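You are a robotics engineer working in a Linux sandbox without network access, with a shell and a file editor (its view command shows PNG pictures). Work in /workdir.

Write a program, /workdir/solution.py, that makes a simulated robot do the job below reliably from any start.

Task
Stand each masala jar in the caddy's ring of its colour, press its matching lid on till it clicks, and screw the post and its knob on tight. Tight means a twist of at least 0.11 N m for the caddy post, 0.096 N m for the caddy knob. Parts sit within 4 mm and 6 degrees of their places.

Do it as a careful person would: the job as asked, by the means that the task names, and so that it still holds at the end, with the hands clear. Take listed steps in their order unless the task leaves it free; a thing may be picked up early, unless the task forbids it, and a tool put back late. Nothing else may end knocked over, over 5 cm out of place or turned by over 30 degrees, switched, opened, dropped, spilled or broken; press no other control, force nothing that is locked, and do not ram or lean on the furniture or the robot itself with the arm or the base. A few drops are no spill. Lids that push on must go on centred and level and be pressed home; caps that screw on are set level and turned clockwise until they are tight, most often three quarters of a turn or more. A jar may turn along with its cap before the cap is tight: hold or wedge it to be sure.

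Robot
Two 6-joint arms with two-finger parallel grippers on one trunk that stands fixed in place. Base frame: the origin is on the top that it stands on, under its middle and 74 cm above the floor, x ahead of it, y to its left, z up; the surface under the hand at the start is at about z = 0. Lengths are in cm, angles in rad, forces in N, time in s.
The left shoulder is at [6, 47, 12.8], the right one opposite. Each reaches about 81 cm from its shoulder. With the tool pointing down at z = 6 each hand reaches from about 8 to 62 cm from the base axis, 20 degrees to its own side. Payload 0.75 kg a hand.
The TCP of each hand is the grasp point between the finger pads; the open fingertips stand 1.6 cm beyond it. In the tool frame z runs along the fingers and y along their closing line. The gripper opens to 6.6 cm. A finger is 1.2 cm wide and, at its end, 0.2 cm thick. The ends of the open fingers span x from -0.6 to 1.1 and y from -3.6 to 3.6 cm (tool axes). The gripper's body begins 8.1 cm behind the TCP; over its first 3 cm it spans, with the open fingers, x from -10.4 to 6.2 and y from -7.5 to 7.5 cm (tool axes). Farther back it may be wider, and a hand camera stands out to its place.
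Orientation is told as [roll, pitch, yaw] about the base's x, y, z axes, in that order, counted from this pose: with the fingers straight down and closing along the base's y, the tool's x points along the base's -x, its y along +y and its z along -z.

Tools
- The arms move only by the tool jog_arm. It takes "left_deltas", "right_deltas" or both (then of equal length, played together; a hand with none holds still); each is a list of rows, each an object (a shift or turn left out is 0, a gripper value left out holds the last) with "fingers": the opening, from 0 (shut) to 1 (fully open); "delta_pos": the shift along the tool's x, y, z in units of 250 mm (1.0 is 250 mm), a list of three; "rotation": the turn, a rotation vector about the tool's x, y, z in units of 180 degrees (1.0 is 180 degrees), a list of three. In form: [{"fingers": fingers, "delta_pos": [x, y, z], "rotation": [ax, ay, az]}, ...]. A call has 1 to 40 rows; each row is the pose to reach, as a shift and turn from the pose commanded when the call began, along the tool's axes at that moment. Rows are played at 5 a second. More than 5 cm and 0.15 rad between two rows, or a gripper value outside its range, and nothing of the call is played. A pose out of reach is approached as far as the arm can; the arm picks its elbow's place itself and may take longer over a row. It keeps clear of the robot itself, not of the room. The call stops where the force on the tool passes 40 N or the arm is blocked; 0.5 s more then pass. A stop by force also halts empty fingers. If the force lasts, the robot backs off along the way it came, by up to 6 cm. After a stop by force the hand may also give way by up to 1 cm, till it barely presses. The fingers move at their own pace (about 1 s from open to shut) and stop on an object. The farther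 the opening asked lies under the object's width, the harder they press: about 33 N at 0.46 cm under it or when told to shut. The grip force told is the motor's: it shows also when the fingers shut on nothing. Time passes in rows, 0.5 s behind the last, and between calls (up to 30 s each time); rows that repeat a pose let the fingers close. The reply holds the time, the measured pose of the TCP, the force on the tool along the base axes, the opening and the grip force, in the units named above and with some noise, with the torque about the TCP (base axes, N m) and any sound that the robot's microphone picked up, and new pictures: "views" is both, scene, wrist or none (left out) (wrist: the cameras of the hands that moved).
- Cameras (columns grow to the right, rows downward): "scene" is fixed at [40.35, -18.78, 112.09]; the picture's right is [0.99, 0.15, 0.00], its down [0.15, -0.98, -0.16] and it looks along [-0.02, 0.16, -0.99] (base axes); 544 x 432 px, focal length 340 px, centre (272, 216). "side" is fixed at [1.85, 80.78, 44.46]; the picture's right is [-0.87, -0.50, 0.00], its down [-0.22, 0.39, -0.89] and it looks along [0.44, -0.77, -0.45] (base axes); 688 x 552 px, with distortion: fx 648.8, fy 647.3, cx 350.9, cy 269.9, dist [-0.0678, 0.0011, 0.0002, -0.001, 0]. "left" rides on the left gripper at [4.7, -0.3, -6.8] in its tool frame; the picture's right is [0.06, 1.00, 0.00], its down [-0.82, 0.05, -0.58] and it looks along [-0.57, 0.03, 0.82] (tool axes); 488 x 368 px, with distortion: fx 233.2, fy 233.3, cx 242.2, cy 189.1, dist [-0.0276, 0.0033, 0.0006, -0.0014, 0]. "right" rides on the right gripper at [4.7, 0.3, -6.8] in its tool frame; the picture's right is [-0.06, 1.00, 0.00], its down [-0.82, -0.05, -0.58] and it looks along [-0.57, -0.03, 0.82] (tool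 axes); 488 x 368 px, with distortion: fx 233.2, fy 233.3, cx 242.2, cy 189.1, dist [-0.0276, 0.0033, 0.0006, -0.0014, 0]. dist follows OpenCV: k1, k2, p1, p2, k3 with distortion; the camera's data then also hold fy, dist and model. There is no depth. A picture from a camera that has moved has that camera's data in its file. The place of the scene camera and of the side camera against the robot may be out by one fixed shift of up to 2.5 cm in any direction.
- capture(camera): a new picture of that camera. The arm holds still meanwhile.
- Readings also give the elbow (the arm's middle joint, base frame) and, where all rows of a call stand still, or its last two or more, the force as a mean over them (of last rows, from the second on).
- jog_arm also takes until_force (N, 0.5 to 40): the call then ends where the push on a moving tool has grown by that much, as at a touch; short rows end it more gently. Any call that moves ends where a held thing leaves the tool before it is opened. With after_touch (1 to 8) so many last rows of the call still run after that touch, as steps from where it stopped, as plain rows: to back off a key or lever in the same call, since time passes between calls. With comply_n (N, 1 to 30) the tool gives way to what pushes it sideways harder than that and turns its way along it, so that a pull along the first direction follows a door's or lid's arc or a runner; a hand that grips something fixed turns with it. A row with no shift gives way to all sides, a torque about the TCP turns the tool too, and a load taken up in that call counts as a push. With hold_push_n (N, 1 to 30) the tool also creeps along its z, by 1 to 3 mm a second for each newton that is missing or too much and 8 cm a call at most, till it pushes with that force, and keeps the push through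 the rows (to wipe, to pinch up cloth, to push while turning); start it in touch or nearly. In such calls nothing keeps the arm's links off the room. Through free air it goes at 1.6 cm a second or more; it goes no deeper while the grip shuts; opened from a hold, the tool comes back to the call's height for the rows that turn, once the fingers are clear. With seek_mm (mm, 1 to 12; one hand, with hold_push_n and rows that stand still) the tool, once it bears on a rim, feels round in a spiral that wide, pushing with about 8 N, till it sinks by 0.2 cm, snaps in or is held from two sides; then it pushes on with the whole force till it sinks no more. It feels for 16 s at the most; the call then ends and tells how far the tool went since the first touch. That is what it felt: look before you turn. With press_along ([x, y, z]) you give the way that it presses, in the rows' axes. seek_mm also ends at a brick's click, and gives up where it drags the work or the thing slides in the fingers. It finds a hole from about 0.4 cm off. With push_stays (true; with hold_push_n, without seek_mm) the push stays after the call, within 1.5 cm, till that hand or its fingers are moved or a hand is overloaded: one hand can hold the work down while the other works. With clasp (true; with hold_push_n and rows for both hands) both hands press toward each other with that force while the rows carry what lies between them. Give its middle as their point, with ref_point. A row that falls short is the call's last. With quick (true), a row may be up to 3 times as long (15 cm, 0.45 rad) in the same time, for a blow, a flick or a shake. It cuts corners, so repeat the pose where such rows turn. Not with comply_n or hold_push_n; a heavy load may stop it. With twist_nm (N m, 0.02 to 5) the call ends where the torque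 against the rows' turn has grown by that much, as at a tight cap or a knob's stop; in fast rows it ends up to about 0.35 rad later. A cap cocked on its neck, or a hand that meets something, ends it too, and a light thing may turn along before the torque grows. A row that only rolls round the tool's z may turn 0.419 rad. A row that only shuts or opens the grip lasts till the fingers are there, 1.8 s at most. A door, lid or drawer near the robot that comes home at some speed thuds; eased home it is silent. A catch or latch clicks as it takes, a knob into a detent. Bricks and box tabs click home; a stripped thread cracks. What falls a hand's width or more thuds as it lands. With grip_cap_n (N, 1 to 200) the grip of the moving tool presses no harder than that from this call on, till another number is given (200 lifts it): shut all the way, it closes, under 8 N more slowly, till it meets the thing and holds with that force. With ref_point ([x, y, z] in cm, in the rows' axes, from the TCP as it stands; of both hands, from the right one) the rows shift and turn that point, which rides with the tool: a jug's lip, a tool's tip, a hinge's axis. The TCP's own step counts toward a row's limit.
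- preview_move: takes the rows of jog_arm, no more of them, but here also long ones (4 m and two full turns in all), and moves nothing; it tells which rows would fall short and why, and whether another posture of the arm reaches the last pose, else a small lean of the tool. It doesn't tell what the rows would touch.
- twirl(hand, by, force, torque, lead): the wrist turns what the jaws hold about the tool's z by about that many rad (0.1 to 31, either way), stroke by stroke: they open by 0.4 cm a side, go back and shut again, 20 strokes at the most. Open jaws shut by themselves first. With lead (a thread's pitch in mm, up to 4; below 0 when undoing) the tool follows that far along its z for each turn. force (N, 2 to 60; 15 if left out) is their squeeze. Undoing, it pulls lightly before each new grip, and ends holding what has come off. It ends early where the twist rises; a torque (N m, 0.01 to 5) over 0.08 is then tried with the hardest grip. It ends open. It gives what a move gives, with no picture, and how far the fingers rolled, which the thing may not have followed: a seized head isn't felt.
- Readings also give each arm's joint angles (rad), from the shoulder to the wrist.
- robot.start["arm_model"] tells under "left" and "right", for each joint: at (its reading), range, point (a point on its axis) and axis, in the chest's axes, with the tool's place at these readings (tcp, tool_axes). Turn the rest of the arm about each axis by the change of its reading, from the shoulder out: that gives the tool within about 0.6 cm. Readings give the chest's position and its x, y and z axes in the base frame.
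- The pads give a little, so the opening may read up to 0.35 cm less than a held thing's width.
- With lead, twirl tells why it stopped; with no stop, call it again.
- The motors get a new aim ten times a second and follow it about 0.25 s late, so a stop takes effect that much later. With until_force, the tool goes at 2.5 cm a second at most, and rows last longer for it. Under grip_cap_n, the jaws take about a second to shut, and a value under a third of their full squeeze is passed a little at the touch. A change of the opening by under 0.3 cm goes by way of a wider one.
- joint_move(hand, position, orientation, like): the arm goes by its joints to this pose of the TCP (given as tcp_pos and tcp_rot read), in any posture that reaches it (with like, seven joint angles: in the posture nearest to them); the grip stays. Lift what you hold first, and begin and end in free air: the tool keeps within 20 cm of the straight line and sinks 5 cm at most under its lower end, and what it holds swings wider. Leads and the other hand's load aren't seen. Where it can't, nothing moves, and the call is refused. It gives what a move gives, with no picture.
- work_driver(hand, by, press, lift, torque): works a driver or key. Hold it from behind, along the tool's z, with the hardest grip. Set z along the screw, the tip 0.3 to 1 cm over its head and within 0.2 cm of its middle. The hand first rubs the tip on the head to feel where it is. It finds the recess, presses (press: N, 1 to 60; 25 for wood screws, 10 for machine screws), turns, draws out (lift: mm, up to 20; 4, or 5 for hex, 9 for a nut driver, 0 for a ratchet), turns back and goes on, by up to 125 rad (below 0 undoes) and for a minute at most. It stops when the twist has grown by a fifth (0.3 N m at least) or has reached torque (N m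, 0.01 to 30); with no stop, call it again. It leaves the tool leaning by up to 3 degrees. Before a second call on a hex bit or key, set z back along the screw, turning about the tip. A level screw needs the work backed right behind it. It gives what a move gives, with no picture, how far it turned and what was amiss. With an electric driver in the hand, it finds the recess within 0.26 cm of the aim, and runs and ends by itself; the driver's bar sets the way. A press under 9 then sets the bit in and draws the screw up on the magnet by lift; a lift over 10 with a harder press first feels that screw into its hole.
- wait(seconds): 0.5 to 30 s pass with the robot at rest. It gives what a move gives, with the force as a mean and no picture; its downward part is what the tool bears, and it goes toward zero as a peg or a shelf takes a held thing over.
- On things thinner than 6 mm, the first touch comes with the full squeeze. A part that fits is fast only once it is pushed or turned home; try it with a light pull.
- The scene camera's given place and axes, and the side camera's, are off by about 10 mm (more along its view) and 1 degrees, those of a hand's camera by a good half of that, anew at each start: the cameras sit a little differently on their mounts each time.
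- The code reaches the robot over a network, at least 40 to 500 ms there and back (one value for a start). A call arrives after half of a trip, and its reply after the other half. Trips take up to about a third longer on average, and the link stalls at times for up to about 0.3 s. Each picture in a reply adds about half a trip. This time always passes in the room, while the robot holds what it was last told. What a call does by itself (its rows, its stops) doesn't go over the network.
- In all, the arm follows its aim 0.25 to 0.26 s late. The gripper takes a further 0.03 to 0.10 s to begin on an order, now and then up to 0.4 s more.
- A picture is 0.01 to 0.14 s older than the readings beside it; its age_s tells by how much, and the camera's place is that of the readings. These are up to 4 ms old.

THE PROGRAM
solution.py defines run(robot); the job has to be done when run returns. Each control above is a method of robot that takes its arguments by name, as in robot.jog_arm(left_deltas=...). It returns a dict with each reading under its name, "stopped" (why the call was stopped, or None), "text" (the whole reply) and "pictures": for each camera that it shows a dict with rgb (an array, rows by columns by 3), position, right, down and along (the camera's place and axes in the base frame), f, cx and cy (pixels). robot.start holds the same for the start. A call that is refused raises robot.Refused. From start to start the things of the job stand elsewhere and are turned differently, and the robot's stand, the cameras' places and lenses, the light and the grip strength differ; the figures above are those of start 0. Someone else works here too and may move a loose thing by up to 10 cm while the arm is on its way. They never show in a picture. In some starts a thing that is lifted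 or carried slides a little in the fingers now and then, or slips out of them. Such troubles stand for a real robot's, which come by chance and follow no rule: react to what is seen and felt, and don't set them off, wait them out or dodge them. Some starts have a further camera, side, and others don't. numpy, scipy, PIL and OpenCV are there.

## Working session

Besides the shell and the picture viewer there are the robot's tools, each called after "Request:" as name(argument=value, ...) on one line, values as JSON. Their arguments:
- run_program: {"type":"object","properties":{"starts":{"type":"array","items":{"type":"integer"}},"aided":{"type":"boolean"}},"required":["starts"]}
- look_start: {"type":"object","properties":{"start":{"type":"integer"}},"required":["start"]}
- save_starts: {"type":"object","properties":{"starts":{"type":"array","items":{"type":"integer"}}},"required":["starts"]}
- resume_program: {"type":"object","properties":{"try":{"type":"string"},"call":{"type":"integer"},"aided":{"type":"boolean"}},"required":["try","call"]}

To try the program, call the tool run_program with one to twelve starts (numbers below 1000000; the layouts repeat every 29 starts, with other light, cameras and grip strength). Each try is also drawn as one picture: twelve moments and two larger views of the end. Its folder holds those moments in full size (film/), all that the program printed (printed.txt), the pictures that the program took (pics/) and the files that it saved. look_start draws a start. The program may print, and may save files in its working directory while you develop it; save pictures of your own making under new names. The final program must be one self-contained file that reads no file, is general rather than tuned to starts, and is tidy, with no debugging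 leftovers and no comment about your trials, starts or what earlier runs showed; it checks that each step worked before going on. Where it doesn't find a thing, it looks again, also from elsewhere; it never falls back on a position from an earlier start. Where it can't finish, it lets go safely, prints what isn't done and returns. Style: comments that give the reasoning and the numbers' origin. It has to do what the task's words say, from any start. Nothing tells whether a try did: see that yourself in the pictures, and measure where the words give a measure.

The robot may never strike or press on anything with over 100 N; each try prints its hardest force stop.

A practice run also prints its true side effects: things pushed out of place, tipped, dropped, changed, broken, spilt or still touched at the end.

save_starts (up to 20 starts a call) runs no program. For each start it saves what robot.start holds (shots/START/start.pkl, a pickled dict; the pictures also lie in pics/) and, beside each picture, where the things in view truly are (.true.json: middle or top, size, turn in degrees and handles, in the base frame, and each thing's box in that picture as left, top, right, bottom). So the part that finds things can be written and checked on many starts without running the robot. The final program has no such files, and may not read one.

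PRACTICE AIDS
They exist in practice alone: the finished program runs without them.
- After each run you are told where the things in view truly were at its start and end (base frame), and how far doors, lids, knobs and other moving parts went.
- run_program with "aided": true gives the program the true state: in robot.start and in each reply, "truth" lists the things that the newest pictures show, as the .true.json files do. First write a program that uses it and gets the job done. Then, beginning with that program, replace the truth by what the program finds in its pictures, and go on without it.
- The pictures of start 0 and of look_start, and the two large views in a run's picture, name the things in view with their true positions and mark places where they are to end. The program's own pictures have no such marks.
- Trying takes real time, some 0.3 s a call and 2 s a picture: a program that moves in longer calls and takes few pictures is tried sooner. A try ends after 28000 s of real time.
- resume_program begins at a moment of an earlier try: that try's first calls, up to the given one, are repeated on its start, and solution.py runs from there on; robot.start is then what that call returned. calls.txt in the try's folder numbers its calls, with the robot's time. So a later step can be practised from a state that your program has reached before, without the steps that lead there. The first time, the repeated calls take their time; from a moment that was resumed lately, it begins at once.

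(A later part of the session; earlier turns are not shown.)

```bash
cd /workdir; cat src/c_shape.py src/d_arm.py
```

```text
# ---------------------------------------------------------------- the parts' shapes

class Shape:
    """A round part, given by its profile: (radius, height) from the foot up.

    It is pinched `pinch` above its foot, where the shut fingers read `width`.
    """

    def __init__(self, name, profile, pinch, width, creases=()):
        self.name, self.pinch, self.width, self.creases = name, pinch, width, creases
        self.r, self.z = np.array(profile, float).T
        self.radius, self.height = self.r.max(), self.z.max()
        self.tiers = [(r, z) for r, z in profile if not ((self.r >= r) & (self.z > z)).any()]
        # Outward normal of the underside, of each band between two circles, and of the top.
        normals = np.vstack([[0, -1], np.c_[np.diff(self.z), -np.diff(self.r)], [0, 1]])
        self.normals = normals / np.linalg.norm(normals, axis=1, keepdims=True)

    def blocks(self, eye, points, margin=0.0):
        """Which points the part hides from the eye; all in the part's own frame."""
        rays = eye - points
        rays /= np.linalg.norm(rays, axis=1, keepdims=True)
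        span = self.radius + self.height / 2
        middle = np.maximum((([0, 0, self.height / 2] - points) * rays).sum(1), span + 0.2)
        walk = points[:, None] + rays[:, None] * (middle[:, None] + np.linspace(-span, span, 60))[..., None]
        radius = np.interp(walk[..., 2], self.z, self.r + margin, left=0, right=0)
        return (np.hypot(walk[..., 0], walk[..., 1]) < radius).any(1)

    def outline(self, eye, spacing=0.3):
        """Points and tangents of the silhouette and the visible creases, seen from the eye."""
        distance, toward = max(np.hypot(eye[0], eye[1]), 1e-6), bearing(eye)
        points, tangents = [], []
        for i, (r, z) in enumerate(zip(self.r, self.z)):
            angle = np.linspace(0, 2 * np.pi, int(2 * np.pi * r / spacing) + 6, endpoint=False)
            below, above = (n_r * (distance * np.cos(angle - toward) - r) + n_z * (eye[2] - z) > 0
                            for n_r, n_z in self.normals[i:i + 2])
            (r0, z0), (r1, z1) = self.normals[i:i + 2]
            if r0 * z1 > z0 * r1:   # only a convex corner can be seen in silhouette
                angle = angle[below | above if i in self.creases else below != above]
                points.append(np.c_[r * np.cos(angle), r * np.sin(angle), np.full(len(angle), z)])
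                tangents.append(np.c_[-np.sin(angle), np.cos(angle), np.zeros(len(angle))])
            grazing = (r - z1 / r1 * (eye[2] - z)) / distance if i + 1 < len(self.r) and r1 > 0.01 else 2
            if abs(grazing) < 1:
                for angle in toward + np.array([-1, 1]) * np.arccos(grazing):
                    first, last = (self.r[k] * heading(angle) + self.z[k] * UP for k in (i, i + 1))
                    count = int(np.linalg.norm(last - first) / spacing) + 1
                    points.append(first + (np.arange(count)[:, None] + 0.5) / count * (last - first))
                    tangents.append(np.tile(last - first, (count, 1)))
        points, tangents = np.vstack(points), np.vstack(tangents)
        seen = ~self.blocks(eye, points, -0.04)
        return points[seen], tangents[seen]


# Profiles fitted to close pictures from several sides.
JAR = Shape("jar", [(2.53, 0), (2.87, 6.2), (2.8, 6.4)], 4.9, 5.43)
LID = Shape("lid", [(3.2, 0), (3.2, 0.52), (2.7, 0.98), (0.72, 1.4), (0.75, 2.0), (0.62, 2.4),
                    (0.33, 2.87), (0.1, 3.0)], 2.0, 1.38)
POST = Shape("post", [(1.55, 0), (1.55, 0.42), (0.88, 0.7), (0.88, 10.38), (0.28, 10.4), (0.28, 11.4)],
             6.8, 1.66, creases=(3,))
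KNOB = Shape("knob", [(1.22, 0), (1.22, 1.3), (1.84, 1.45), (1.85, 2.65), (1.55, 3.0)], 2.0, 3.55)
HUB = Shape("hub", [(1.95, 0), (1.62, 0.73), (0.28, 0.75), (0.28, 2.0)], 0, 0, creases=(1,))

# The caddy: eight rings round its middle, counter-clockwise in this order, with their OpenCV hues.
HUES = {"blue": 112, "red": 0, "white": None, "pink": 168,
        "green": 60, "orange": 13, "purple": 135, "yellow": 26}
COLOURS = list(HUES)
CADDY_RADIUS, CADDY_FLOOR, RING_CIRCLE, RING_RADIUS, RING_TOP = 12.5, 1.0, 9.09, 3.26, 2.8
RINGS = RING_CIRCLE * np.array([heading(i * np.pi / 4) for i in range(8)])


def circles(centres, radius, count):
    """Points and tangents of level circles."""
    spokes = np.array([heading(a) for a in np.linspace(0, 2 * np.pi, count, endpoint=False)])
    return ((centres[:, None] + radius * spokes).reshape(-1, 3),
            np.tile(np.cross(UP, spokes), (len(centres), 1)))


RING_OUTLINE = circles(RINGS + RING_TOP * UP, RING_RADIUS, 48)


def colour_maps(view):
    """For each colour, how well every pixel matches it, from 0 to 1."""
    hue, saturation, value = cv2.split(cv2.cvtColor(view.rgb, cv2.COLOR_RGB2HSV).astype(np.float32))
    maps = {}
    for colour, own in HUES.items():
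        if own is None:
            match = np.clip((50 - saturation) / 20, 0, 1) * np.clip((value - 80) / 30, 0, 1)
        else:
            match = np.exp(-0.5 * (((hue - own + 90) % 180 - 90) / 5) ** 2) * (value > 30)
            match *= np.clip((saturation - (60 if colour in ("pink", "green", "purple") else 130)) / 40, 0, 1)
        maps[colour] = (match * view.clear).astype(np.float32)
    return maps


def ring_score(view, maps, places, axes, tops=(RING_TOP,) * 8):
    """How well the rings' colours show where each of many poses of the caddy would put them.

    tops are the heights of the rings, or of the jars or lids that fill them.
    """
    total = 0
    for colour, ring, top in zip(COLOURS, RINGS, tops):
        points = circles((ring + top * UP)[None], 2.7, 10)[0]
        world = places[:, None] + points @ np.swapaxes(axes, -1, -2)
        total = total + sample(maps[colour], view.project(world)).mean(1) * (0.3 if colour == "white" else 1)
    return total


def search_caddy(view, near, within, tops=(RING_TOP,) * 8):
    """The caddy's place and axes by its ring colours alone, and the score (up to 7.3)."""
    maps = colour_maps(view)
    grid = np.mgrid[-within:within + 0.1:1.5, -within:within + 0.1:1.5, 0:1].reshape(3, -1).T + near
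    best = (-1, None, None)
    for yaw in np.radians(np.arange(0, 360, 9)):
        scores = ring_score(view, maps, grid, about_z(yaw), tops)
        if scores.max() > best[0]:
            best = (scores.max(), grid[scores.argmax()], about_z(yaw))
    return best


def match_rings(view, place, axes):
    """The empty caddy's pose, free in all six ways, in the picture of an uncalibrated camera."""
    maps = {colour: cv2.GaussianBlur(m, (0, 0), 2) for colour, m in colour_maps(view).items()}
    x, _ = climb(lambda x: ring_score(view, maps, place + x[:, :3], turn(x[:, 3:]) @ axes),
                 [2, 2, 1, 0.05, 0.05, 0.1])
    return fit_outline([view], lambda eye: RING_OUTLINE, place + x[:3], turn(x[3:]) @ axes,
                       [2, 2, 2, 0.1, 0.1, 0.1], (10, 8, 8, 6, 6, 4, 4, 3, 2, 2))


# ---------------------------------------------------------------- one arm and its camera

OPEN = 6.6   # the gripper's full opening
EASY_REACH = 60.15   # shoulder to wrist with the elbow still bent by a quarter of a radian


class Arm:
    """An arm, driven in true poses: its readings corrected by the calibrated joint offsets."""

    def __init__(self, robot, side):
        self.robot, self.side, self.shoulder = robot, side, SHOULDER[side]
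        self.offsets = np.zeros(6)
        self.reply = robot.start
        self.aim = tcp, axes = self.reading()   # the pose last commanded, in the readings' terms
        first = View(robot.start["pictures"][side])
        self.given_mount = self.mount = (axes.T @ (first.eye - tcp), axes.T @ first.axes)
        self.parked = False
        self.white = None   # what white looks like to its camera
        self.load = None    # the part in its fingers,
        self.foot = self.load_axes = None   # and that part's foot and axes in the tool frame
        self.caddy = None   # place and axes of the caddy as this arm measures them

    def reading(self):
        return (np.array(self.reply[self.side + "_tcp_pos"]),
                Rotation.from_euler("xyz", self.reply[self.side + "_tcp_rot"]).as_matrix() @ FINGERS_DOWN)

    def to_true(self, tcp, axes):
        return forward(self.side, inverse(self.side, tcp, axes) + self.offsets)

    def to_read(self, tcp, axes):
        return forward(self.side, inverse(self.side, tcp, axes) - self.offsets)

    @property
    def pose(self):
        return self.to_true(*self.reading())

    @property
    def opening(self):
        return self.reply[self.side + "_width"]

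    def mount_view(self, view):
        """Give a view of this arm's camera the place that the calibration says it had."""
        view.tcp, view.tool = forward(self.side, view.joints + self.offsets)
        view.eye, view.axes = view.tcp + view.tool @ self.mount[0], view.tool @ self.mount[1]

    def view(self):
        """The hand camera's picture in the last reply."""
        view = View(self.reply["pictures"][self.side])
        view.picture, view.joints = self.reply["pictures"][self.side], inverse(self.side, *self.reading())
        self.mount_view(view)
        view.mask_fingers(view.tcp, view.tool, self.opening)
        return view

    def match_fingers(self, views):
        """Edges of the open fingers in the mean of some views, where the room blurs away."""
        view = View({**views[0].picture, "rgb": np.mean([v.rgb for v in views], 0).astype(np.uint8)})
        view.eye, view.axes = self.given_mount
        points, tangents = finger_outline(self.opening)
        inward = view.normals(points, tangents)[1]
        light = cv2.GaussianBlur(np.minimum(view.lab[..., 0], 30), (0, 0), 1.5)

        def darker_inside(shifts):
            at = view.project(points + shifts[:, None])
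            return sum((sample(light, at - gap * inward) - sample(light, at + gap * inward)).mean(1)
                       for gap in (2, 5, 10, 18))

        shift, _ = climb(darker_inside, [0.8, 0.8, 0.8], rounds=9, tries=1500)
        return view, fit_outline([view], lambda eye: (points, tangents), shift, LEVEL,
                                 [1, 1, 1, 0.02, 0.02, 0.02])

    def adjust(self, views, matches, fingers=None):
        """Fit the joint offsets, the camera's mount and the caddy's pose to all edges at once."""
        place, axes = self.caddy
        # What to expect: offsets mostly in the wrist, the mount within 0.6 cm and 0.6 degrees.
        slack = np.r_[np.radians([0.5, 1, 1, 3, 3, 3]), [0.5] * 3, [0.01] * 3, 3, 3, 0.1, 0.2]

        def misses(x):
            self.offsets = x[:6]
            self.mount = (self.given_mount[0] + x[6:9], turn(x[9:12]) @ self.given_mount[1])
            self.caddy = (place * [1, 1, 0] + x[12:15], about_z(x[15]) @ axes)
            parts = []
            for view, (points, edge, normals) in zip(views, matches):
                self.mount_view(view)
                parts.append(((view.project(self.caddy[0] + points @ self.caddy[1].T) - edge) * normals).sum(1))
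            if fingers:
                view, (points, edge, normals) = fingers[0], fingers[1].matches[0]
                view.eye, view.axes = self.mount
                parts.append(3 * ((view.project(points) - edge) * normals).sum(1))
            return np.concatenate(parts + [2 * x / slack])

        best = least_squares(misses, np.zeros(16), x_scale=slack).x
        return np.sqrt(np.mean(misses(best)[:-16] ** 2))

    def steps(self, path, step):
        """One pose for each row along a path, within the rows' limits of shift and turn."""
        last, last_axes = self.aim
        poses = []
        for tcp, axes in path:
            way, swing = np.linalg.norm(tcp - last), turn_vector(last_axes.T @ axes)
            only_rolls = way < 1e-4 and np.hypot(swing[0], swing[1]) < 1e-5
            count = int(max(way / step, np.linalg.norm(swing) / (0.4 if only_rolls else 0.148))) + 1
            poses += [(last + share * (tcp - last), last_axes @ turn(share * swing))
                      for share in np.arange(1, count + 1) / count]
            last, last_axes = tcp, axes
        return poses

    def move(self, *path, fingers=None, step=4.9, rest=0, look=False, **options):
        """Go through true poses, then stand still for `rest` rows; the view there if `look`.

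        A stop that the caller has not asked for is trouble.
        """
        poses = self.steps([self.to_read(*pose) for pose in path] or [self.aim], step)
        poses += poses[-1:] * max(rest, 2 * look)   # a picture needs the arm at rest
        grip = {} if fingers is None else {"fingers": float(np.clip(fingers / OPEN, 0, 1))}
        for first in range(0, len(poses), 40):
            (start, start_axes), batch = self.aim, poses[first:first + 40]
            rows = [{"delta_pos": (start_axes.T @ (tcp - start) / 25).tolist(),
                     "rotation": (turn_vector(start_axes.T @ axes) / np.pi).tolist(), **grip}
                    for tcp, axes in batch]
            if look and first + 40 >= len(poses):
                options["views"] = "wrist"
            self.reply = self.robot.jog_arm(**{self.side + "_deltas": rows}, **options)
            self.aim = self.reading() if self.reply["stopped"] else batch[-1]
            if self.reply["stopped"] and "twist_nm" not in options:
                raise Trouble(f"the {self.side} arm stopped: {self.reply['stopped']}")
        return self.view() if look else None

    def arc(self, first, last):
        """Poses from one to another by the joints' straight way, the height changing evenly."""
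        joints = np.linspace(inverse(self.side, *first), inverse(self.side, *last), 21)
        poses = [forward(self.side, q) for q in joints]
        rows = np.cumsum([0] + [max(np.linalg.norm(b[0] - a[0]) / 4.4,
                                    np.linalg.norm(turn_vector(a[1].T @ b[1])) / 0.135, 1e-6)
                                for a, b in zip(poses, poses[1:])])
        path = []
        for share in np.interp(np.linspace(0, rows[-1], int(rows[-1]) + 2), rows, np.linspace(0, 1, 21))[1:]:
            tcp, axes = forward(self.side, joints[0] + share * (joints[-1] - joints[0]))
            tcp[2] = min(tcp[2], first[0][2] + share * (last[0][2] - first[0][2]))
            path.append((tcp, axes))
        return path

    def swing(self, tcp, axes, **options):
        """Go to a pose along an arc; for moves above everything on the table."""
        return self.move(*self.arc(self.to_true(*self.aim), (tcp, axes)), **options)

    def shift(self, by, **options):
        """Move the commanded pose along the base axes."""
        tcp, axes = self.to_true(*self.aim)
        return self.move((tcp + by, axes), **options)

    def at(self, point):
        """Where a point of the tool frame is now."""
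        tcp, axes = self.pose
        return tcp + axes @ point

    def steer(self, point, goal, axes, **options):
        """The soft joints rest some millimetres off their aim: add what `point` of the tool frame
        is missing to `goal`, and what the tool is missing to `axes`.  It never aims upward, as
        friction that changes sides would make the arm hunt."""
        aim, aim_axes = self.to_true(*self.aim)
        miss, swing = goal - self.at(point), turn_vector(axes @ self.pose[1].T)
        if np.linalg.norm(swing) > 0.015:   # less than that is lost in the wrist's friction
            axes = turn(0.8 * swing) @ aim_axes
        else:
            axes = aim_axes
        miss = [0.9 * miss[0], 0.9 * miss[1], min(miss[2], 0)]
        return self.move((aim + aim_axes @ point + miss - axes @ point, axes), step=2, **options)

    def centre(self, point, goal, axes, within, tries=4):
        """Steer sideways only, till the point is over the goal; returns how far off it stays."""
        for _ in range(tries):
            if apart(self.at(point), goal) > within:
                self.steer(point, goal + 99 * UP, axes)
        return apart(self.at(point), goal)

    def stretch(self, tcp, axes):
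        """How far a pose lies beyond easy reach (below 0: within it), measured outward."""
        wrist = tcp - axes[:, 2] * HAND - self.shoulder
        return np.hypot(wrist[0], wrist[1]) - np.sqrt(max(EASY_REACH ** 2 - wrist[2] ** 2, 0))

    def within_reach(self, tcp, axes):
        """The pose, drawn toward the shoulder as far as it has to be."""
        outward = heading(bearing(tcp - axes[:, 2] * HAND - self.shoulder))
        return tcp - max(self.stretch(tcp, axes), 0) * outward, axes

    def calibrate(self, place, axes):
        """Look at the empty caddy with the wrist turned and leant several ways, and adjust."""
        self.caddy = (place, axes)
        yaw, distance = bearing(place - self.shoulder), apart(place, self.shoulder)
        views, matches = [], []
        # Distance short of the caddy, shift to the left, height, turn and lean of the tool.
        for back, aside, height, twist, lean in [(9, -4, 17.5, 1, 0), (10, 0, 18, 0, 0), (9, 4, 17.5, -1, 0),
                                                 (16, 0, 17, 0, 0.5), (20, 0, 27, 0, 0.2)]:
            tcp = (self.shoulder * [1, 1, 0] + np.clip(distance - back, 36, 51) * heading(yaw)
                   + aside * heading(yaw + np.pi / 2) + height * UP)
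            view = self.swing(tcp, tool_axes(yaw + twist, lean), look=True)
            fit = match_rings(view, *self.caddy)
            if fit.support > 0.6 and fit.count > 120:
                views.append(view)
                matches.append(fit.matches[0])
                self.adjust(views, matches)
        if len(views) < 4:
            raise Trouble(f"the {self.side} camera did not find the caddy's rings")
        fingers = self.match_fingers(views)
        error = self.adjust(views, matches, fingers)
        if fingers[1].support < 0.7 or error > 0.8:
            raise Trouble(f"the {self.side} arm's calibration does not fit its pictures")
        self.white = seen_colour(views, self.caddy[0] + circles(
            (RINGS[COLOURS.index("white")] + RING_TOP * UP)[None], 2.0, 24)[0] @ self.caddy[1].T)
```

```bash
cd /workdir; cat src/e_find.py src/f_bench.py
```

```text
# ---------------------------------------------------------------- finding the parts

def edge_field(view):
    """Each pixel's edge direction as a doubled angle: near length 1 on a clear edge, 0 if plain."""
    smooth = cv2.GaussianBlur(view.lab, (0, 0), 0.7)
    gx, gy = (cv2.Sobel(smooth, cv2.CV_32F, *order) / 8 for order in ((1, 0), (0, 1)))
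    xx, yy, xy = (cv2.GaussianBlur((a * b).sum(2), (0, 0), 0.8) for a, b in ((gx, gx), (gy, gy), (gx, gy)))
    grain = 1.2   # Lab units per pixel; the wood's grain and the sensor's noise stay below it
    return np.dstack([(xx - yy) / (xx + yy + grain ** 2), 2 * xy / (xx + yy + grain ** 2), view.clear])


def outline_match(view, field, shape, places):
    """For a part standing at each place: its outline's summed match with the edges, and the
    visible share, both as fractions of the whole outline."""
    match, share = np.zeros((2, len(places)), np.float32)
    away = view.eye - places
    band = np.round(np.hypot(away[:, 0], away[:, 1]) / 2)   # one outline serves 2 cm of distance
    shown = sample(view.clear, view.project(places + shape.height / 2 * UP)) > 0.5
    shown &= (np.linalg.norm(away, axis=1) < 58) & (-away @ view.axes[:, 2] > 4)
    for ring in np.unique(band[shown]):
        chosen = shown & (band == ring)
        points, tangents = shape.outline(np.array([2 * ring + 0.1, 0, away[0, 2]]), 0.55)
        tangents /= np.linalg.norm(tangents, axis=1, keepdims=True)
        facing = turn(np.arctan2(away[chosen, 1], away[chosen, 0])[:, None] * UP)
        to_camera = (np.swapaxes(facing, 1, 2) @ view.axes).astype(np.float32)
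        local = np.float32(points) @ to_camera - np.float32(away[chosen] @ view.axes)[:, None]
        along = np.float32(tangents) @ to_camera
        dx, dy = (along[..., i] * local[..., 2] - along[..., 2] * local[..., i] for i in (0, 1))
        cos, sin, clear = np.moveaxis(sample(field, view.pixels(local)), -1, 0)
        agreement = (cos * (dy * dy - dx * dx) - sin * 2 * dx * dy) / (dx * dx + dy * dy + 1e-9)
        match[chosen], share[chosen] = (agreement * clear).mean(1), clear.mean(1)
    return match, share


def scan(views, shapes, low, high):
    """Parts that stand on the table between two corners: (score, shape, place), best first.

    All views vote on one grid.  Where two finds overlap, the better one stays.
    """
    pitch = min(view.eye[2] for view in views) / 90   # about 2.5 px
    grid = np.moveaxis(np.mgrid[low[0]:high[0]:pitch, low[1]:high[1]:pitch, 0.2:1], 0, -1)[:, :, 0]
    fields, finds = [edge_field(view) for view in views], []
    for shape in shapes:
        votes, weight = 0, 0.25   # a place seen only in part, or once, counts for less
        for view, field in zip(views, fields):
            match, share = (m.reshape(grid.shape[:2]) for m in outline_match(view, field, shape, grid.reshape(-1, 3)))
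            votes, weight = votes + cv2.dilate(match, np.ones((3, 3))), weight + share
        score = cv2.GaussianBlur(votes / weight, (0, 0), 0.8)
        peaks = (score >= cv2.dilate(score, np.ones((9, 9)))) & (score > 0.2)
        finds += [(value, shape, place) for value, place in zip(score[peaks], grid[peaks])]
    kept = []
    for value, shape, place in sorted(finds, key=lambda find: -find[0]):
        if all(apart(place, other) > 0.9 * (shape.radius + rival.radius) for _, rival, other in kept):
            kept.append((value, shape, place))
    return kept


def colour_misses(views, white, shape, place, axes=LEVEL):
    """How far a part's colour is from each of the eight, on a wheel of hue with white in its middle."""
    inside = np.vstack([circles(z * UP[None], 0.7 * np.interp(z, shape.z, shape.r), 12)[0]
                        for z in np.linspace(0.1, 0.9, 7) * shape.height])
    rgb = seen_colour(views, place + inside @ axes.T) / white
    hue, saturation, _ = cv2.cvtColor(np.float32(rgb / rgb.max())[None, None], cv2.COLOR_RGB2HSV)[0, 0]
    wheel = [0 if own is None else (0.8 if colour == "pink" else 1) * np.exp(2j * np.radians(own))
             for colour, own in HUES.items()]
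    return np.abs(min(saturation / 0.47, 1) * np.exp(1j * np.radians(hue)) - np.array(wheel))


# ---------------------------------------------------------------- the bench, and room to move

class Part:
    """One of the 18 parts: where its foot was last seen, and its seat in the caddy's frame."""

    def __init__(self, shape, colour=None):
        self.shape, self.colour = shape, colour
        self.name = f"{colour} {shape.name}" if colour else shape.name
        self.place, self.axes = None, LEVEL
        self.seat = None   # measured once it is mounted


def hand_points(opening):
    """Corners of the fingers and of the gripper's body in the tool frame, each with a radius."""
    points = []
    for mirror in (-1, 1):
        # A finger widens and thickens from its tip up: x from, x to, thickness, z.
        for x0, x1, thickness, z in [(-0.3, 0.8, 0.14, 1.62), (-0.6, 1.1, 0.75, 0.3), (-1.1, 1.35, 1.35, -1),
                                     (-2, 2, 2.4, -3.3), (-2.7, 2.7, 3, -5.5)]:
            points += [(x, mirror * (opening / 2 + thickness), z, 0) for x in (x0, x1)]
        # The rail, the camera on the +x side and the block on the -x side.
        points += [(x, mirror * y, z, 0.7) for x, y, z in [
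            (3, 7.5, -8.1), (-3, 7.5, -8.1), (0, 7.5, -11), (3, 4, -8.1), (-3, 4, -8.1), (3, 1, -8.1),
            (6.2, 1.2, -6.2), (-7, 2.5, -10), (-10.4, 2.5, -9.5), (-12, 2.5, -14)]]
    return np.array(points + [(0, 0, -HAND, 5)])


class Bench:
    """What stands round the arms."""

    def __init__(self, middle):
        self.middle = middle   # the caddy starts in the table's middle, with the card behind it
        self.caddy = middle
        self.parts = ([Part(shape, colour) for shape in (JAR, LID) for colour in COLOURS]
                      + [Part(POST), Part(KNOB)])

    def part(self, shape, colour=None):
        return next(part for part in self.parts if part.shape is shape and part.colour == colour)

    def furniture_room(self, points):
        """Distance to the walls at the table's right and back edges, and to the instruction card,
        which leans back by 35 degrees."""
        x, y, z = np.moveaxis(points - self.middle, -1, 0)
        card = np.maximum.reduce([np.abs(y) - 22, 0.82 * (13 - x) + 0.57 * z, z - 25])
        return np.minimum.reduce([62.5 + y, 34 - x, card])

    def is_table(self, place):
        """Whether a loose part could stand there."""
        return (self.furniture_room(place) > 0 and place[1] < self.middle[1] + 63 and apart(place, self.caddy) > CADDY_RADIUS + 1
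                and apart(place, UP) > 6 and all(apart(place, s) > 11 for s in SHOULDER.values()))

    def room(self, points, radii, skip, doubt=0.0):
        """Least distance of balls (along the last axis) from everything but the part `skip`.

        Round things count as upright cylinders, loose ones `doubt` wider than they are.
        """
        posts = [(0, 0, 2.5, 200), (0, 0, 5.5, 6), (*self.caddy[:2], CADDY_RADIUS + doubt, RING_TOP)]
        posts += [(*s[:2], r, top) for s in SHOULDER.values() for r, top in [(10.5, 2.5), (6, 18)]]
        posts += [(*part.place[:2], r + doubt, part.place[2] + z) for part in self.parts
                  if part is not skip and part.place is not None for r, z in part.shape.tiers]
        posts = np.array(posts)
        gaps = np.maximum(apart(points[..., None, :], posts) - posts[:, 2], points[..., 2:] - posts[:, 3])
        return (np.minimum(gaps.min(-1), self.furniture_room(points)) - radii).min(-1)

    def arm_room(self, arm, poses, opening, skip, doubt=0.0, load=np.zeros((0, 4))):
        """For each pose, the room round the hand, what it carries and the back of the upper arm."""
        balls = np.vstack([hand_points(opening), load])
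        points = np.array([tcp + balls[:, :3] @ axes.T for tcp, axes in poses])
        joints = [inverse(arm.side, *pose) for pose in poses]
        elbows = np.array([arm.shoulder + about_z(q[0]) @ about_y(q[1])[:, 2] * UPPER_ARM for q in joints])
        return np.minimum(self.room(points, balls[:, 3], skip, doubt), self.furniture_room(elbows) - 7)

    def free_spot(self, part):
        """Where both arms reach and a part can wait: the bare strip in front of the caddy."""
        spots = np.mgrid[11:26, -10:11, 0:1].reshape(3, -1).T + self.middle * [0, 1, 0]
        room = self.room(spots[:, None] + UP, part.shape.radius, part)
        farther = np.max([apart(spots, shoulder) for shoulder in SHOULDER.values()], 0)
        return spots[np.argmax(np.minimum(room, 4) + 0.15 * np.minimum(room, 9) - 0.15 * farther)]


# ---------------------------------------------------------------- how to hold a part

LEANS = np.array([-0.45, -0.3, -0.15, 0, 0.07, 0.15, 0.25, 0.35, 0.45, 0.55])


def pinch_point(shape):
    """The tool frame's point that goes to a part's axis: the middle of the pads' tips, or the
    wrist's own axis for a part that is to be screwed."""
    return np.array([0.0 if shape in (POST, KNOB) else 0.25, 0, 1.2])


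def grip_pose(shape, place, axes):
    return place + shape.pinch * UP - axes @ pinch_point(shape), axes


def gape(shape):
    """The opening with which the fingers go round a part."""
    return min(shape.width + 1.8, OPEN)


def grips(bench, arm, part, place, rise):
    """For each of LEANS, the cost of the best yaw to hold the part at a place, and that yaw.

    The tool leans about the closing line only, so that both pads meet the part at one height.
    The hand must be able to rise straight up from there by `rise`.
    """
    yaws = bearing(place - arm.shoulder) + np.radians(np.arange(-140, 141, 10))
    costs = np.full((len(LEANS), len(yaws)), np.inf)
    for i, lean in enumerate(LEANS):
        for j, yaw in enumerate(yaws):
            tcp, axes = grip_pose(part.shape, place, tool_axes(yaw, lean))
            poses = [(tcp, axes), (tcp + rise * UP, axes)]
            stretch, q = arm.stretch(*poses[1]), np.array([inverse(arm.side, *pose) for pose in poses])
            if stretch < 0 and ((q > JOINT_LOW + 0.15) & (q < JOINT_HIGH - 0.15)).all():
                room = bench.arm_room(arm, poses, gape(part.shape), part).min()
                costs[i, j] = (4 * lean ** 2 + 0.12 * q[0, 5] ** 2 + 0.15 * max(stretch + 2, 0) ** 2
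                               + 2 * max(1.5 - room, 0) ** 2 + 20 * max(0.4 - room, 0))
    return costs.min(1), yaws[costs.argmin(1)]
```

```bash
cd /workdir; cat src/g_job.py
```

```text
# ---------------------------------------------------------------- looking for things

# Poses from which an arm's camera covers its half of the table: bearing from the shoulder (toward
# the middle), distance, height, turn and lean of the tool.  The elbow stays clear of the walls.
OVERVIEW = [(1.2, 38, 30, -1.2, -0.4), (0.2, 43, 30, -1.6, -0.4), (0.2, 28, 30, -2, -0.4), (0.2, 47, 26, 0, 0),
            (0, 38, 30, 1.2, -0.4), (-0.2, 28, 30, 2, -0.4), (0.8, 33, 30, 1.6, -0.4)]

# For each shape: the height of its seat above what it is mounted on (caddy, jar, caddy, post),
# how far above the seat it first touches, and the height of its foot when carried over the caddy.
SEATS = {JAR: (1.2, 1.6, 9.8), LID: (5.9, 0.5, 12.2), POST: (1.94, 1.15, 12.2), KNOB: (10.4, 1.0, 16.0)}


class Job:
    def __init__(self, robot):
        self.robot, self.bench = robot, None
        self.arms = [Arm(robot, side) for side in SHOULDER]

    def get_ready(self):
        """Find the caddy, calibrate each arm on it and find the parts."""
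        _, place, axes = max((search_caddy(View(self.robot.start["pictures"][camera]), np.array([36, 0, 0]), 21)
                              for camera in ("left", "right", "scene")), key=lambda found: found[0])
        self.arms[1].swing(*self.parking(self.arms[1]))
        finds = []
        for arm in self.arms:
            arm.calibrate(place, axes)
            place, axes = arm.caddy
            self.bench = self.bench or Bench(place)
            finds += self.overview(arm)
            arm.swing(*self.parking(arm))
            arm.parked = True
        self.allot(finds, self.bench.parts)

    def overview(self, arm, nudge=0.0):
        """What stands on this arm's half of the table: score, shape, place and colour misses."""
        inward, views = -np.sign(arm.shoulder[1]), []
        for direction, distance, height, twist, lean in OVERVIEW:
            yaw = inward * (direction + 0.2 * nudge)
            pose = arm.within_reach(arm.shoulder * [1, 1, 0] + (distance + 5 * nudge) * heading(yaw) + height * UP,
                                    tool_axes(yaw + inward * twist, lean))
            views.append(arm.swing(*pose, look=True) if views else self.travel(arm, *pose, fingers=OPEN, look=True))
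        sides = sorted([8 * inward, self.bench.middle[1] - 63 * inward])
        return [(score, shape, place, colour_misses(views, arm.white, shape, place))
                for score, shape, place in scan(views, list(SEATS), (3, sides[0]), (70, sides[1]))
                if score > 0.45 and self.bench.is_table(place)]

    def allot(self, finds, parts):
        """Share out the finds among the parts by shape and colour, each find once."""
        finds = [find for find in finds
                 if not any(other[0] > find[0] and apart(other[2], find[2]) < 3 for other in finds)]
        costs = np.zeros((len(parts), len(finds) + len(parts)))   # a part may also stay unfound
        for i, part in enumerate(parts):
            for j, (score, shape, _, misses) in enumerate(finds):
                miss = misses[COLOURS.index(part.colour)] if part.colour else 0
                fits = shape is part.shape and (not part.colour or miss < misses.min() + 0.25)
                costs[i, j] = 0.5 * miss - score if fits else 1
        for i, j in zip(*linear_sum_assignment(costs)):
            if j < len(finds):
                parts[i].place, parts[i].axes = finds[j][2], LEVEL

    def search(self, part):
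        """Look over the whole table for a part, if need be a second time from other poses."""
        last = self.bench.middle if part.place is None else part.place
        part.place = None
        for nudge in (0, 1):
            for arm in sorted(self.arms, key=lambda arm: apart(arm.shoulder, last)):
                self.use(arm)
                self.allot(self.overview(arm, nudge), [p for p in self.bench.parts if p.seat is None])
                if part.place is not None:
                    return
        raise Trouble(f"the {part.name} is not to be seen on the table")

    def spot(self, arm, part, view):
        """Measure a loose part in a close view, wherever it stands within 13 cm of its last place."""
        others = [p.place for p in self.bench.parts if p is not part and p.place is not None]
        for score, _, place in scan([view], [part.shape], part.place - 13, part.place + 13)[:6]:
            if score < 0.35 or any(apart(place, other) < 2.5 for other in others):
                continue
            fit = fit_outline([view], part.shape.outline, place, LEVEL, [0.5, 0.5, 0.3, 0, 0, 0], (6, 5, 4, 3, 2, 2))
            misses = colour_misses([view], arm.white, part.shape, fit.place)
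            if fit.support > 0.5 and (not part.colour or misses[COLOURS.index(part.colour)] < misses.min() + 0.2):
                part.place, part.axes = fit.place, LEVEL
                return True
        return False

    def mounted(self, arm):
        """Shape, place and axes of all that stands in the caddy, as this arm measures them."""
        place, axes = arm.caddy
        return [(part.shape, place + axes @ part.seat, axes) for part in self.bench.parts if part.seat is not None]

    @staticmethod
    def hiding(things):
        """A test of which points some things hide from an eye."""
        def hidden(eye, points):
            covered = np.zeros(len(points), bool)
            for shape, place, axes in things:
                covered |= shape.blocks(axes.T @ (eye - place), (points - place) @ axes, 0.1)
            return covered
        return hidden

    def measure_caddy(self, arm, view, slack, in_front=()):
        """Fit the caddy with all that is mounted in it to a view, and keep its pose if it fits."""
        place, axes = arm.caddy
        things = self.mounted(arm)
        pieces = [(place + RING_OUTLINE[0] @ axes.T, RING_OUTLINE[1] @ axes.T, None)]
        for thing in things:
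            points, tangents = thing[0].outline(axes.T @ (view.eye - thing[1]), 0.4)
            pieces.append((thing[1] + points @ axes.T, tangents @ axes.T, thing))
        outline = []
        for points, tangents, own in pieces:
            shown = ~self.hiding([t for t in [*things, *in_front] if t is not own])(view.eye, points)
            outline.append(np.hstack([(points[shown] - place) @ axes, tangents[shown] @ axes]))
        outline = np.hsplit(np.vstack(outline), 2)
        fit = fit_outline([view], lambda eye: outline, place, axes, [slack, slack, slack / 2, 0, 0, slack / 15],
                          (12, 10, 8, 6, 4, 3, 2, 2) if slack > 0.2 else (4, 3, 2, 2))
        if fit.support > 0.45 and fit.count > 30:
            arm.caddy = fit.place, fit.axes
        return fit

    def measure_load(self, arm, view):
        """See how the part sits in the fingers now; it may have slid."""
        shape = arm.load.shape
        if abs(arm.opening - shape.width) > 0.5:
            raise Trouble(f"the {arm.load.name} is not in the fingers, which read {arm.opening} cm")
        fits = []
        for slid in (0, 0.6, 1.2):
            fits.append(fit_outline([view], shape.outline, view.tcp + view.tool @ arm.foot - slid * UP,
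                                    view.tool @ arm.load_axes, [0.3, 0.3, 0.3, 0.1, 0.1, 0],
                                    (12, 10, 8, 6, 5, 4, 3, 2, 2)))
            if fits[-1].support > 0.65:
                break
        fit = max(fits, key=lambda fit: fit.support)
        if fit.support > 0.4:
            arm.foot, arm.load_axes = view.tool.T @ (fit.place - view.tcp), view.tool.T @ fit.axes
        return shape, view.tcp + view.tool @ arm.foot, view.tool @ arm.load_axes

    # ------------------------------------------------------------ moving

    @staticmethod
    def parking(arm):
        return arm.shoulder * [1, 1, 0] + [30, 0, 23], tool_axes(0)

    def use(self, arm):
        """Get the other arm out of this one's way (both, for None)."""
        for other in self.arms:
            if other is not arm and not other.parked:
                self.travel(other, *self.parking(other))
            other.parked = other is not arm

    def travel(self, arm, tcp, axes, **options):
        """Go up, across and down, no higher than the things on the way demand."""
        ends = [arm.to_true(*arm.aim), (tcp, axes)]
        load = np.zeros((0, 4))
        if arm.load:
            rim = circles(np.zeros((1, 3)), arm.load.shape.radius, 8)[0]
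            load = np.c_[arm.foot + rim @ arm.load_axes.T, np.zeros(8)]

        def at_height(end, height):
            return arm.within_reach(end[0] * [1, 1, 0] + height * UP, end[1])

        routes = []
        for height in max(ends[0][0][2], tcp[2]) + np.arange(0, 15, 1.5):
            first, last = (at_height(end, height) for end in ends)
            route = [first, *arm.arc(first, last)]
            # 2.5 cm of doubt cover the gaps between rows and the places known only roughly.
            routes.append((self.bench.arm_room(arm, route, OPEN, arm.load, 2.5, load).min(), height, route))
            if routes[-1][0] > 2:
                break
        _, height, route = max(routes, key=lambda r: min(r[0], 2) - 0.05 * r[1])
        up, down = ([at_height(end, (height + end[0][2]) / 2)] if height - end[0][2] > 5 else [] for end in ends)
        # The arm follows late and cuts corners, so it stays a row longer in each.
        return arm.move(*up, route[0], *route, route[-1], *down, (tcp, axes), **options)

    @staticmethod
    def upright(arm, axes):
        """The tool axes nearest to these in which the held part stands upright."""
        return turn(np.cross(axes @ arm.load_axes[:, 2], UP)) @ axes

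    # ------------------------------------------------------------ picking up and putting down

    def seat_of(self, part):
        """Where the part's foot belongs, in the caddy's frame."""
        if part.shape is JAR:
            below = RINGS[COLOURS.index(part.colour)]
        elif part.shape is POST:
            below = np.zeros(3)
        else:
            below = self.bench.part(JAR if part.shape is LID else POST, part.colour).seat
        return below + SEATS[part.shape][0] * UP

    def goal_of(self, arm, part):
        return arm.caddy[0] + arm.caddy[1] @ self.seat_of(part)

    def seat_grips(self, arm, part):
        _, entry, carried = SEATS[part.shape]
        goal = self.goal_of(arm, part)
        if part.shape in (JAR, LID):
            return grips(self.bench, arm, part, goal, carried - 1.5 - goal[2])
        costs, yaws = grips(self.bench, arm, part, goal, entry + 0.5)
        return costs + 40 * np.abs(LEANS), yaws   # a leaning wrist is bad at screwing

    def plan(self, part):
        """The arm, lean and two yaws for the part's next trip, and the waiting spot if it has to
        change hands or grip on the way.  A part keeps its lean from one end of a trip to the other."""
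        spot = self.bench.free_spot(part)
        picks, seats, waits = ([find(arm) for arm in self.arms] for find in (
            lambda arm: grips(self.bench, arm, part, part.place, 6), lambda arm: self.seat_grips(arm, part),
            lambda arm: grips(self.bench, arm, part, spot, 6)))
        second_trip = 2 + min((wait[0] + seat[0]).min() for wait, seat in zip(waits, seats))
        plans = []
        for arm, pick, seat, wait in zip(self.arms, picks, seats, waits):
            for end, extra, place in [(seat, 0, None), (wait, second_trip, spot)]:
                costs = pick[0] + end[0] + extra
                k = costs.argmin()
                plans.append((costs[k], arm, LEANS[k], pick[1][k], end[1][k], place))
        best = min(plans, key=lambda plan: plan[0])
        if best[0] > 30:
            raise Trouble(f"no hand can get at the {part.name} and its seat")
        return best[1:]

    def pick(self, arm, part, axes):
        """Grip a part.  Returns False if it stands elsewhere than planned for."""
        shape, planned = part.shape, part.place
        over = shape.height - shape.pinch + 1.4   # lifts the fingertips 1 cm above the part
        tcp, _ = grip_pose(shape, part.place, axes)
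        view = self.travel(arm, *arm.within_reach(tcp + over * UP - 6 * axes[:, 2], axes), fingers=OPEN, look=True)
        if not self.spot(arm, part, view):
            view = self.travel(arm, *arm.within_reach(tcp + 12 * UP - 10 * axes[:, 2], axes), look=True)
            if not self.spot(arm, part, view):
                self.search(part)
            return False
        if apart(part.place, planned) > 3:
            return False
        point = pinch_point(shape)
        arm.move(arm.within_reach(*grip_pose(shape, part.place + (over + 1.5) * UP, axes)), fingers=gape(shape))
        view = arm.steer(point, part.place + (shape.pinch + over) * UP, axes, look=True)
        fit = fit_outline([view], shape.outline, part.place, LEVEL, [0.2, 0.2, 0.1, 0, 0, 0], (8, 6, 4, 3, 2, 2))
        if fit.support < 0.4:
            return False
        part.place = fit.place
        goal = part.place + shape.pinch * UP
        arm.centre(point, goal, axes, 0.3)
        arm.steer(point, goal + 0.6 * UP, axes)
        arm.steer(point, goal, axes)
        if arm.at(point)[2] > goal[2] + 0.2:
            arm.steer(point, goal, axes)
        arm.centre(point, goal, axes, 0.15, 2)
        arm.move(fingers=0)
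        if abs(arm.opening - shape.width) > 0.4:
            raise Trouble(f"the fingers shut to {arm.opening} cm, which is not the {part.name}'s width")
        tcp, axes = arm.pose
        arm.load, arm.foot, arm.load_axes = part, axes.T @ (part.place - tcp) * [1, 0, 1], axes.T
        return True

    def let_go(self, arm):
        """Open, draw the fingers clear of the part and look at it."""
        part, shape = arm.load, arm.load.shape
        part.place, part.axes = arm.at(arm.foot), LEVEL
        arm.move(fingers=gape(shape))
        arm.load = None
        tcp, axes = arm.pose[0], arm.to_true(*arm.aim)[1]
        clear = tcp + (shape.height - shape.pinch + 2.5) * UP
        return arm.move(arm.within_reach(clear, axes), arm.within_reach(clear - 4 * axes[:, 2], axes), look=True)

    def put_down(self, arm, spot, axes):
        """Stand the held part on the table."""
        part = arm.load
        self.measure_load(arm, self.travel(arm, spot + 3 * UP - axes @ arm.foot, axes, look=True))
        axes = self.upright(arm, axes)
        for gap in (1.0, 0.2, -0.15):
            arm.steer(arm.foot, arm.at(arm.foot) * [1, 1, 0] + gap * UP, axes)
        self.spot(arm, part, self.let_go(arm))

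    # ------------------------------------------------------------ mounting

    def bring_over(self, arm, axes):
        """Carry the held part to just above its seat; returns the seat's place and the tool's axes."""
        part = arm.load
        _, entry, carried = SEATS[part.shape]
        goal = self.goal_of(arm, part)
        # Stop first where the camera sees the caddy on both sides of the load: its clear band
        # lies about 10 degrees ahead of the fingers' direction.
        tcp = goal * [1, 1, 0] + carried * UP - axes @ arm.foot
        ahead, eye, ray = np.cross(axes[:, 1], UP), tcp + axes @ arm.mount[0], axes @ [-0.17, 0, 0.98]
        tcp += ahead * (ahead @ (0.6 * goal + 0.4 * arm.caddy[0] - eye + ray * (eye[2] - 5) / ray[2]))
        if part.shape in (POST, KNOB):
            tcp += 3.5 * axes[:, 1] * np.sign(axes[:, 1] @ (arm.shoulder - goal))   # uncovers the stud
        view = self.travel(arm, *arm.within_reach(tcp, axes), look=True)
        load = self.measure_load(arm, view)
        if self.measure_caddy(arm, view, 0.4, [load]).support < 0.45:
            raise Trouble("the caddy is not where it was")
        goal = self.goal_of(arm, part)
        if part.shape in (POST, KNOB):
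            shape, foot = (HUB, CADDY_FLOOR - SEATS[POST][0]) if part.shape is POST else (POST, -SEATS[KNOB][0])
            others = [thing for thing in self.mounted(arm) if thing[0] is not shape]
            fit = fit_outline([view], shape.outline, goal + foot * UP, LEVEL, [0.15, 0.15, 0.03, 0, 0, 0],
                              (4, 3, 2, 2), self.hiding([*others, load]))
            if fit.support > 0.5:
                goal = np.r_[fit.place[:2], goal[2]]
        axes = self.upright(arm, axes)
        arm.move(*(arm.within_reach(goal * [1, 1, 0] + height * UP - axes @ arm.foot, axes)
                   for height in np.linspace(carried, goal[2] + entry + 1.8, 4)[[0, 0, 1, 2, 3]]))
        self.measure_load(arm, arm.steer(arm.foot, goal + (entry + 0.9) * UP, axes, look=True))
        axes = self.upright(arm, axes)
        arm.steer(arm.foot, goal + (entry + 0.35) * UP, axes)
        arm.centre(arm.foot, goal, axes, 0.06 if part.shape in (POST, KNOB) else 0.1)
        return goal, axes

    def stand_jar(self, arm, goal, axes):
        for gap in (0.8, 0, -0.1):
            if arm.at(arm.foot)[2] > goal[2] + gap + 0.15:
                arm.steer(arm.foot, goal + gap * UP, axes)
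        if arm.at(arm.foot)[2] > goal[2] + 0.6:
            raise Trouble(f"the {arm.load.name} rests on its ring's rim")

    def press_lid(self, arm, goal, axes):
        """Press in steps of some newtons till the click is heard."""
        arm.steer(arm.foot, goal + 0.15 * UP, axes)
        for _ in range(7):
            if "snap" in arm.reply["text"] or "click" in arm.reply["text"]:
                return
            arm.steer(arm.foot, np.r_[goal[:2], arm.at(arm.foot)[2] - 0.35], axes)
        raise Trouble(f"the {arm.load.name} did not click")

    def roll(self, arm, angle, sink=0.0, **options):
        """Turn the tool clockwise about the vertical through the held part's foot."""
        tcp, axes = arm.to_true(*arm.aim)
        foot = tcp + axes @ arm.foot
        shares = np.linspace(0, 1, int(abs(angle) / 0.147) + 2)[1:]
        return arm.move(*((foot - share * sink * UP - about_z(-share * angle) @ axes @ arm.foot,
                           about_z(-share * angle) @ axes) for share in shares), **options)

    def find_thread(self, arm, goal, axes):
        """Lower the part onto its stud.  The hole is found within 1 mm only; a part that rests on
        the stud's tip slides in when it is turned to and fro under a light push."""
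        entry = SEATS[arm.load.shape][1]
        arm.steer(arm.foot, goal + (entry - 0.1) * UP, axes)
        arm.steer(arm.foot, goal + (entry - 0.75) * UP, axes)
        for k in range(14):
            if arm.at(arm.foot)[2] < goal[2] + entry - 0.45:
                return
            angle = 0.5 if k % 2 else -0.5
            self.roll(arm, angle, 0.1 * (k < 3))
            axes = about_z(-angle) @ axes
            arm.centre(arm.foot, goal + 0.05 * np.sqrt(k) * heading(2.4 * k), axes, 0.03, 1)
        raise Trouble(f"the {arm.load.name} did not find its stud")

    def screw(self, arm, goal, axes):
        raise NotImplementedError

    def check_seat(self, arm, part, view):
        """Measure the part against the caddy, and count it as mounted if it sits as the task asks."""
        self.measure_caddy(arm, view, 0.3, [(part.shape, part.place, LEVEL)])
        others = [thing for thing in self.mounted(arm) if apart(thing[1], part.place) > 3]
        fit = fit_outline([view], part.shape.outline, part.place, LEVEL, [0.2, 0.2, 0.2, 0.05, 0.05, 0],
                          (8, 6, 5, 4, 3, 2, 2), self.hiding(others))
        part.place, part.axes = fit.place, fit.axes
        seat = arm.caddy[1].T @ (fit.place - arm.caddy[0])
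        miss = seat - self.seat_of(part)
        if fit.support < 0.4 or np.linalg.norm(miss) > 0.4 or tilt(fit.axes) > np.radians(5):
            raise Trouble(f"the {part.name} sits {np.linalg.norm(miss):.1f} cm and "
                          f"{np.degrees(tilt(fit.axes)):.0f} degrees off")
        part.seat = seat - miss[2] * UP   # its height is better known from what it rests on

    def trip(self, part):
        """Take a part to its seat, or to where the next trip can take it from."""
        if part.place is None:
            self.search(part)
        arm, lean, pick_yaw, end_yaw, spot = self.plan(part)
        self.use(arm)
        if not self.pick(arm, part, tool_axes(pick_yaw, lean)):
            return
        if spot is not None:
            return self.put_down(arm, spot, tool_axes(end_yaw, lean))
        goal, axes = self.bring_over(arm, tool_axes(end_yaw, lean))
        if part.shape is JAR:
            self.stand_jar(arm, goal, axes)
        elif part.shape is LID:
            self.press_lid(arm, goal, axes)
        else:
            self.find_thread(arm, goal, axes)
            self.screw(arm, goal, axes)
        self.check_seat(arm, part, self.let_go(arm))

    def order(self):
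        """Jars, lids, post, knob.  The rings that are hardest to reach come first, while a
        leaning hand still has room."""
        place, axes = self.arms[0].caddy
        colours = sorted(COLOURS, key=lambda colour: -min(
            apart(place + axes @ RINGS[COLOURS.index(colour)], shoulder) for shoulder in SHOULDER.values()))
        return ([self.bench.part(shape, colour) for shape in (JAR, LID) for colour in colours]
                + [self.bench.part(POST), self.bench.part(KNOB)])
```

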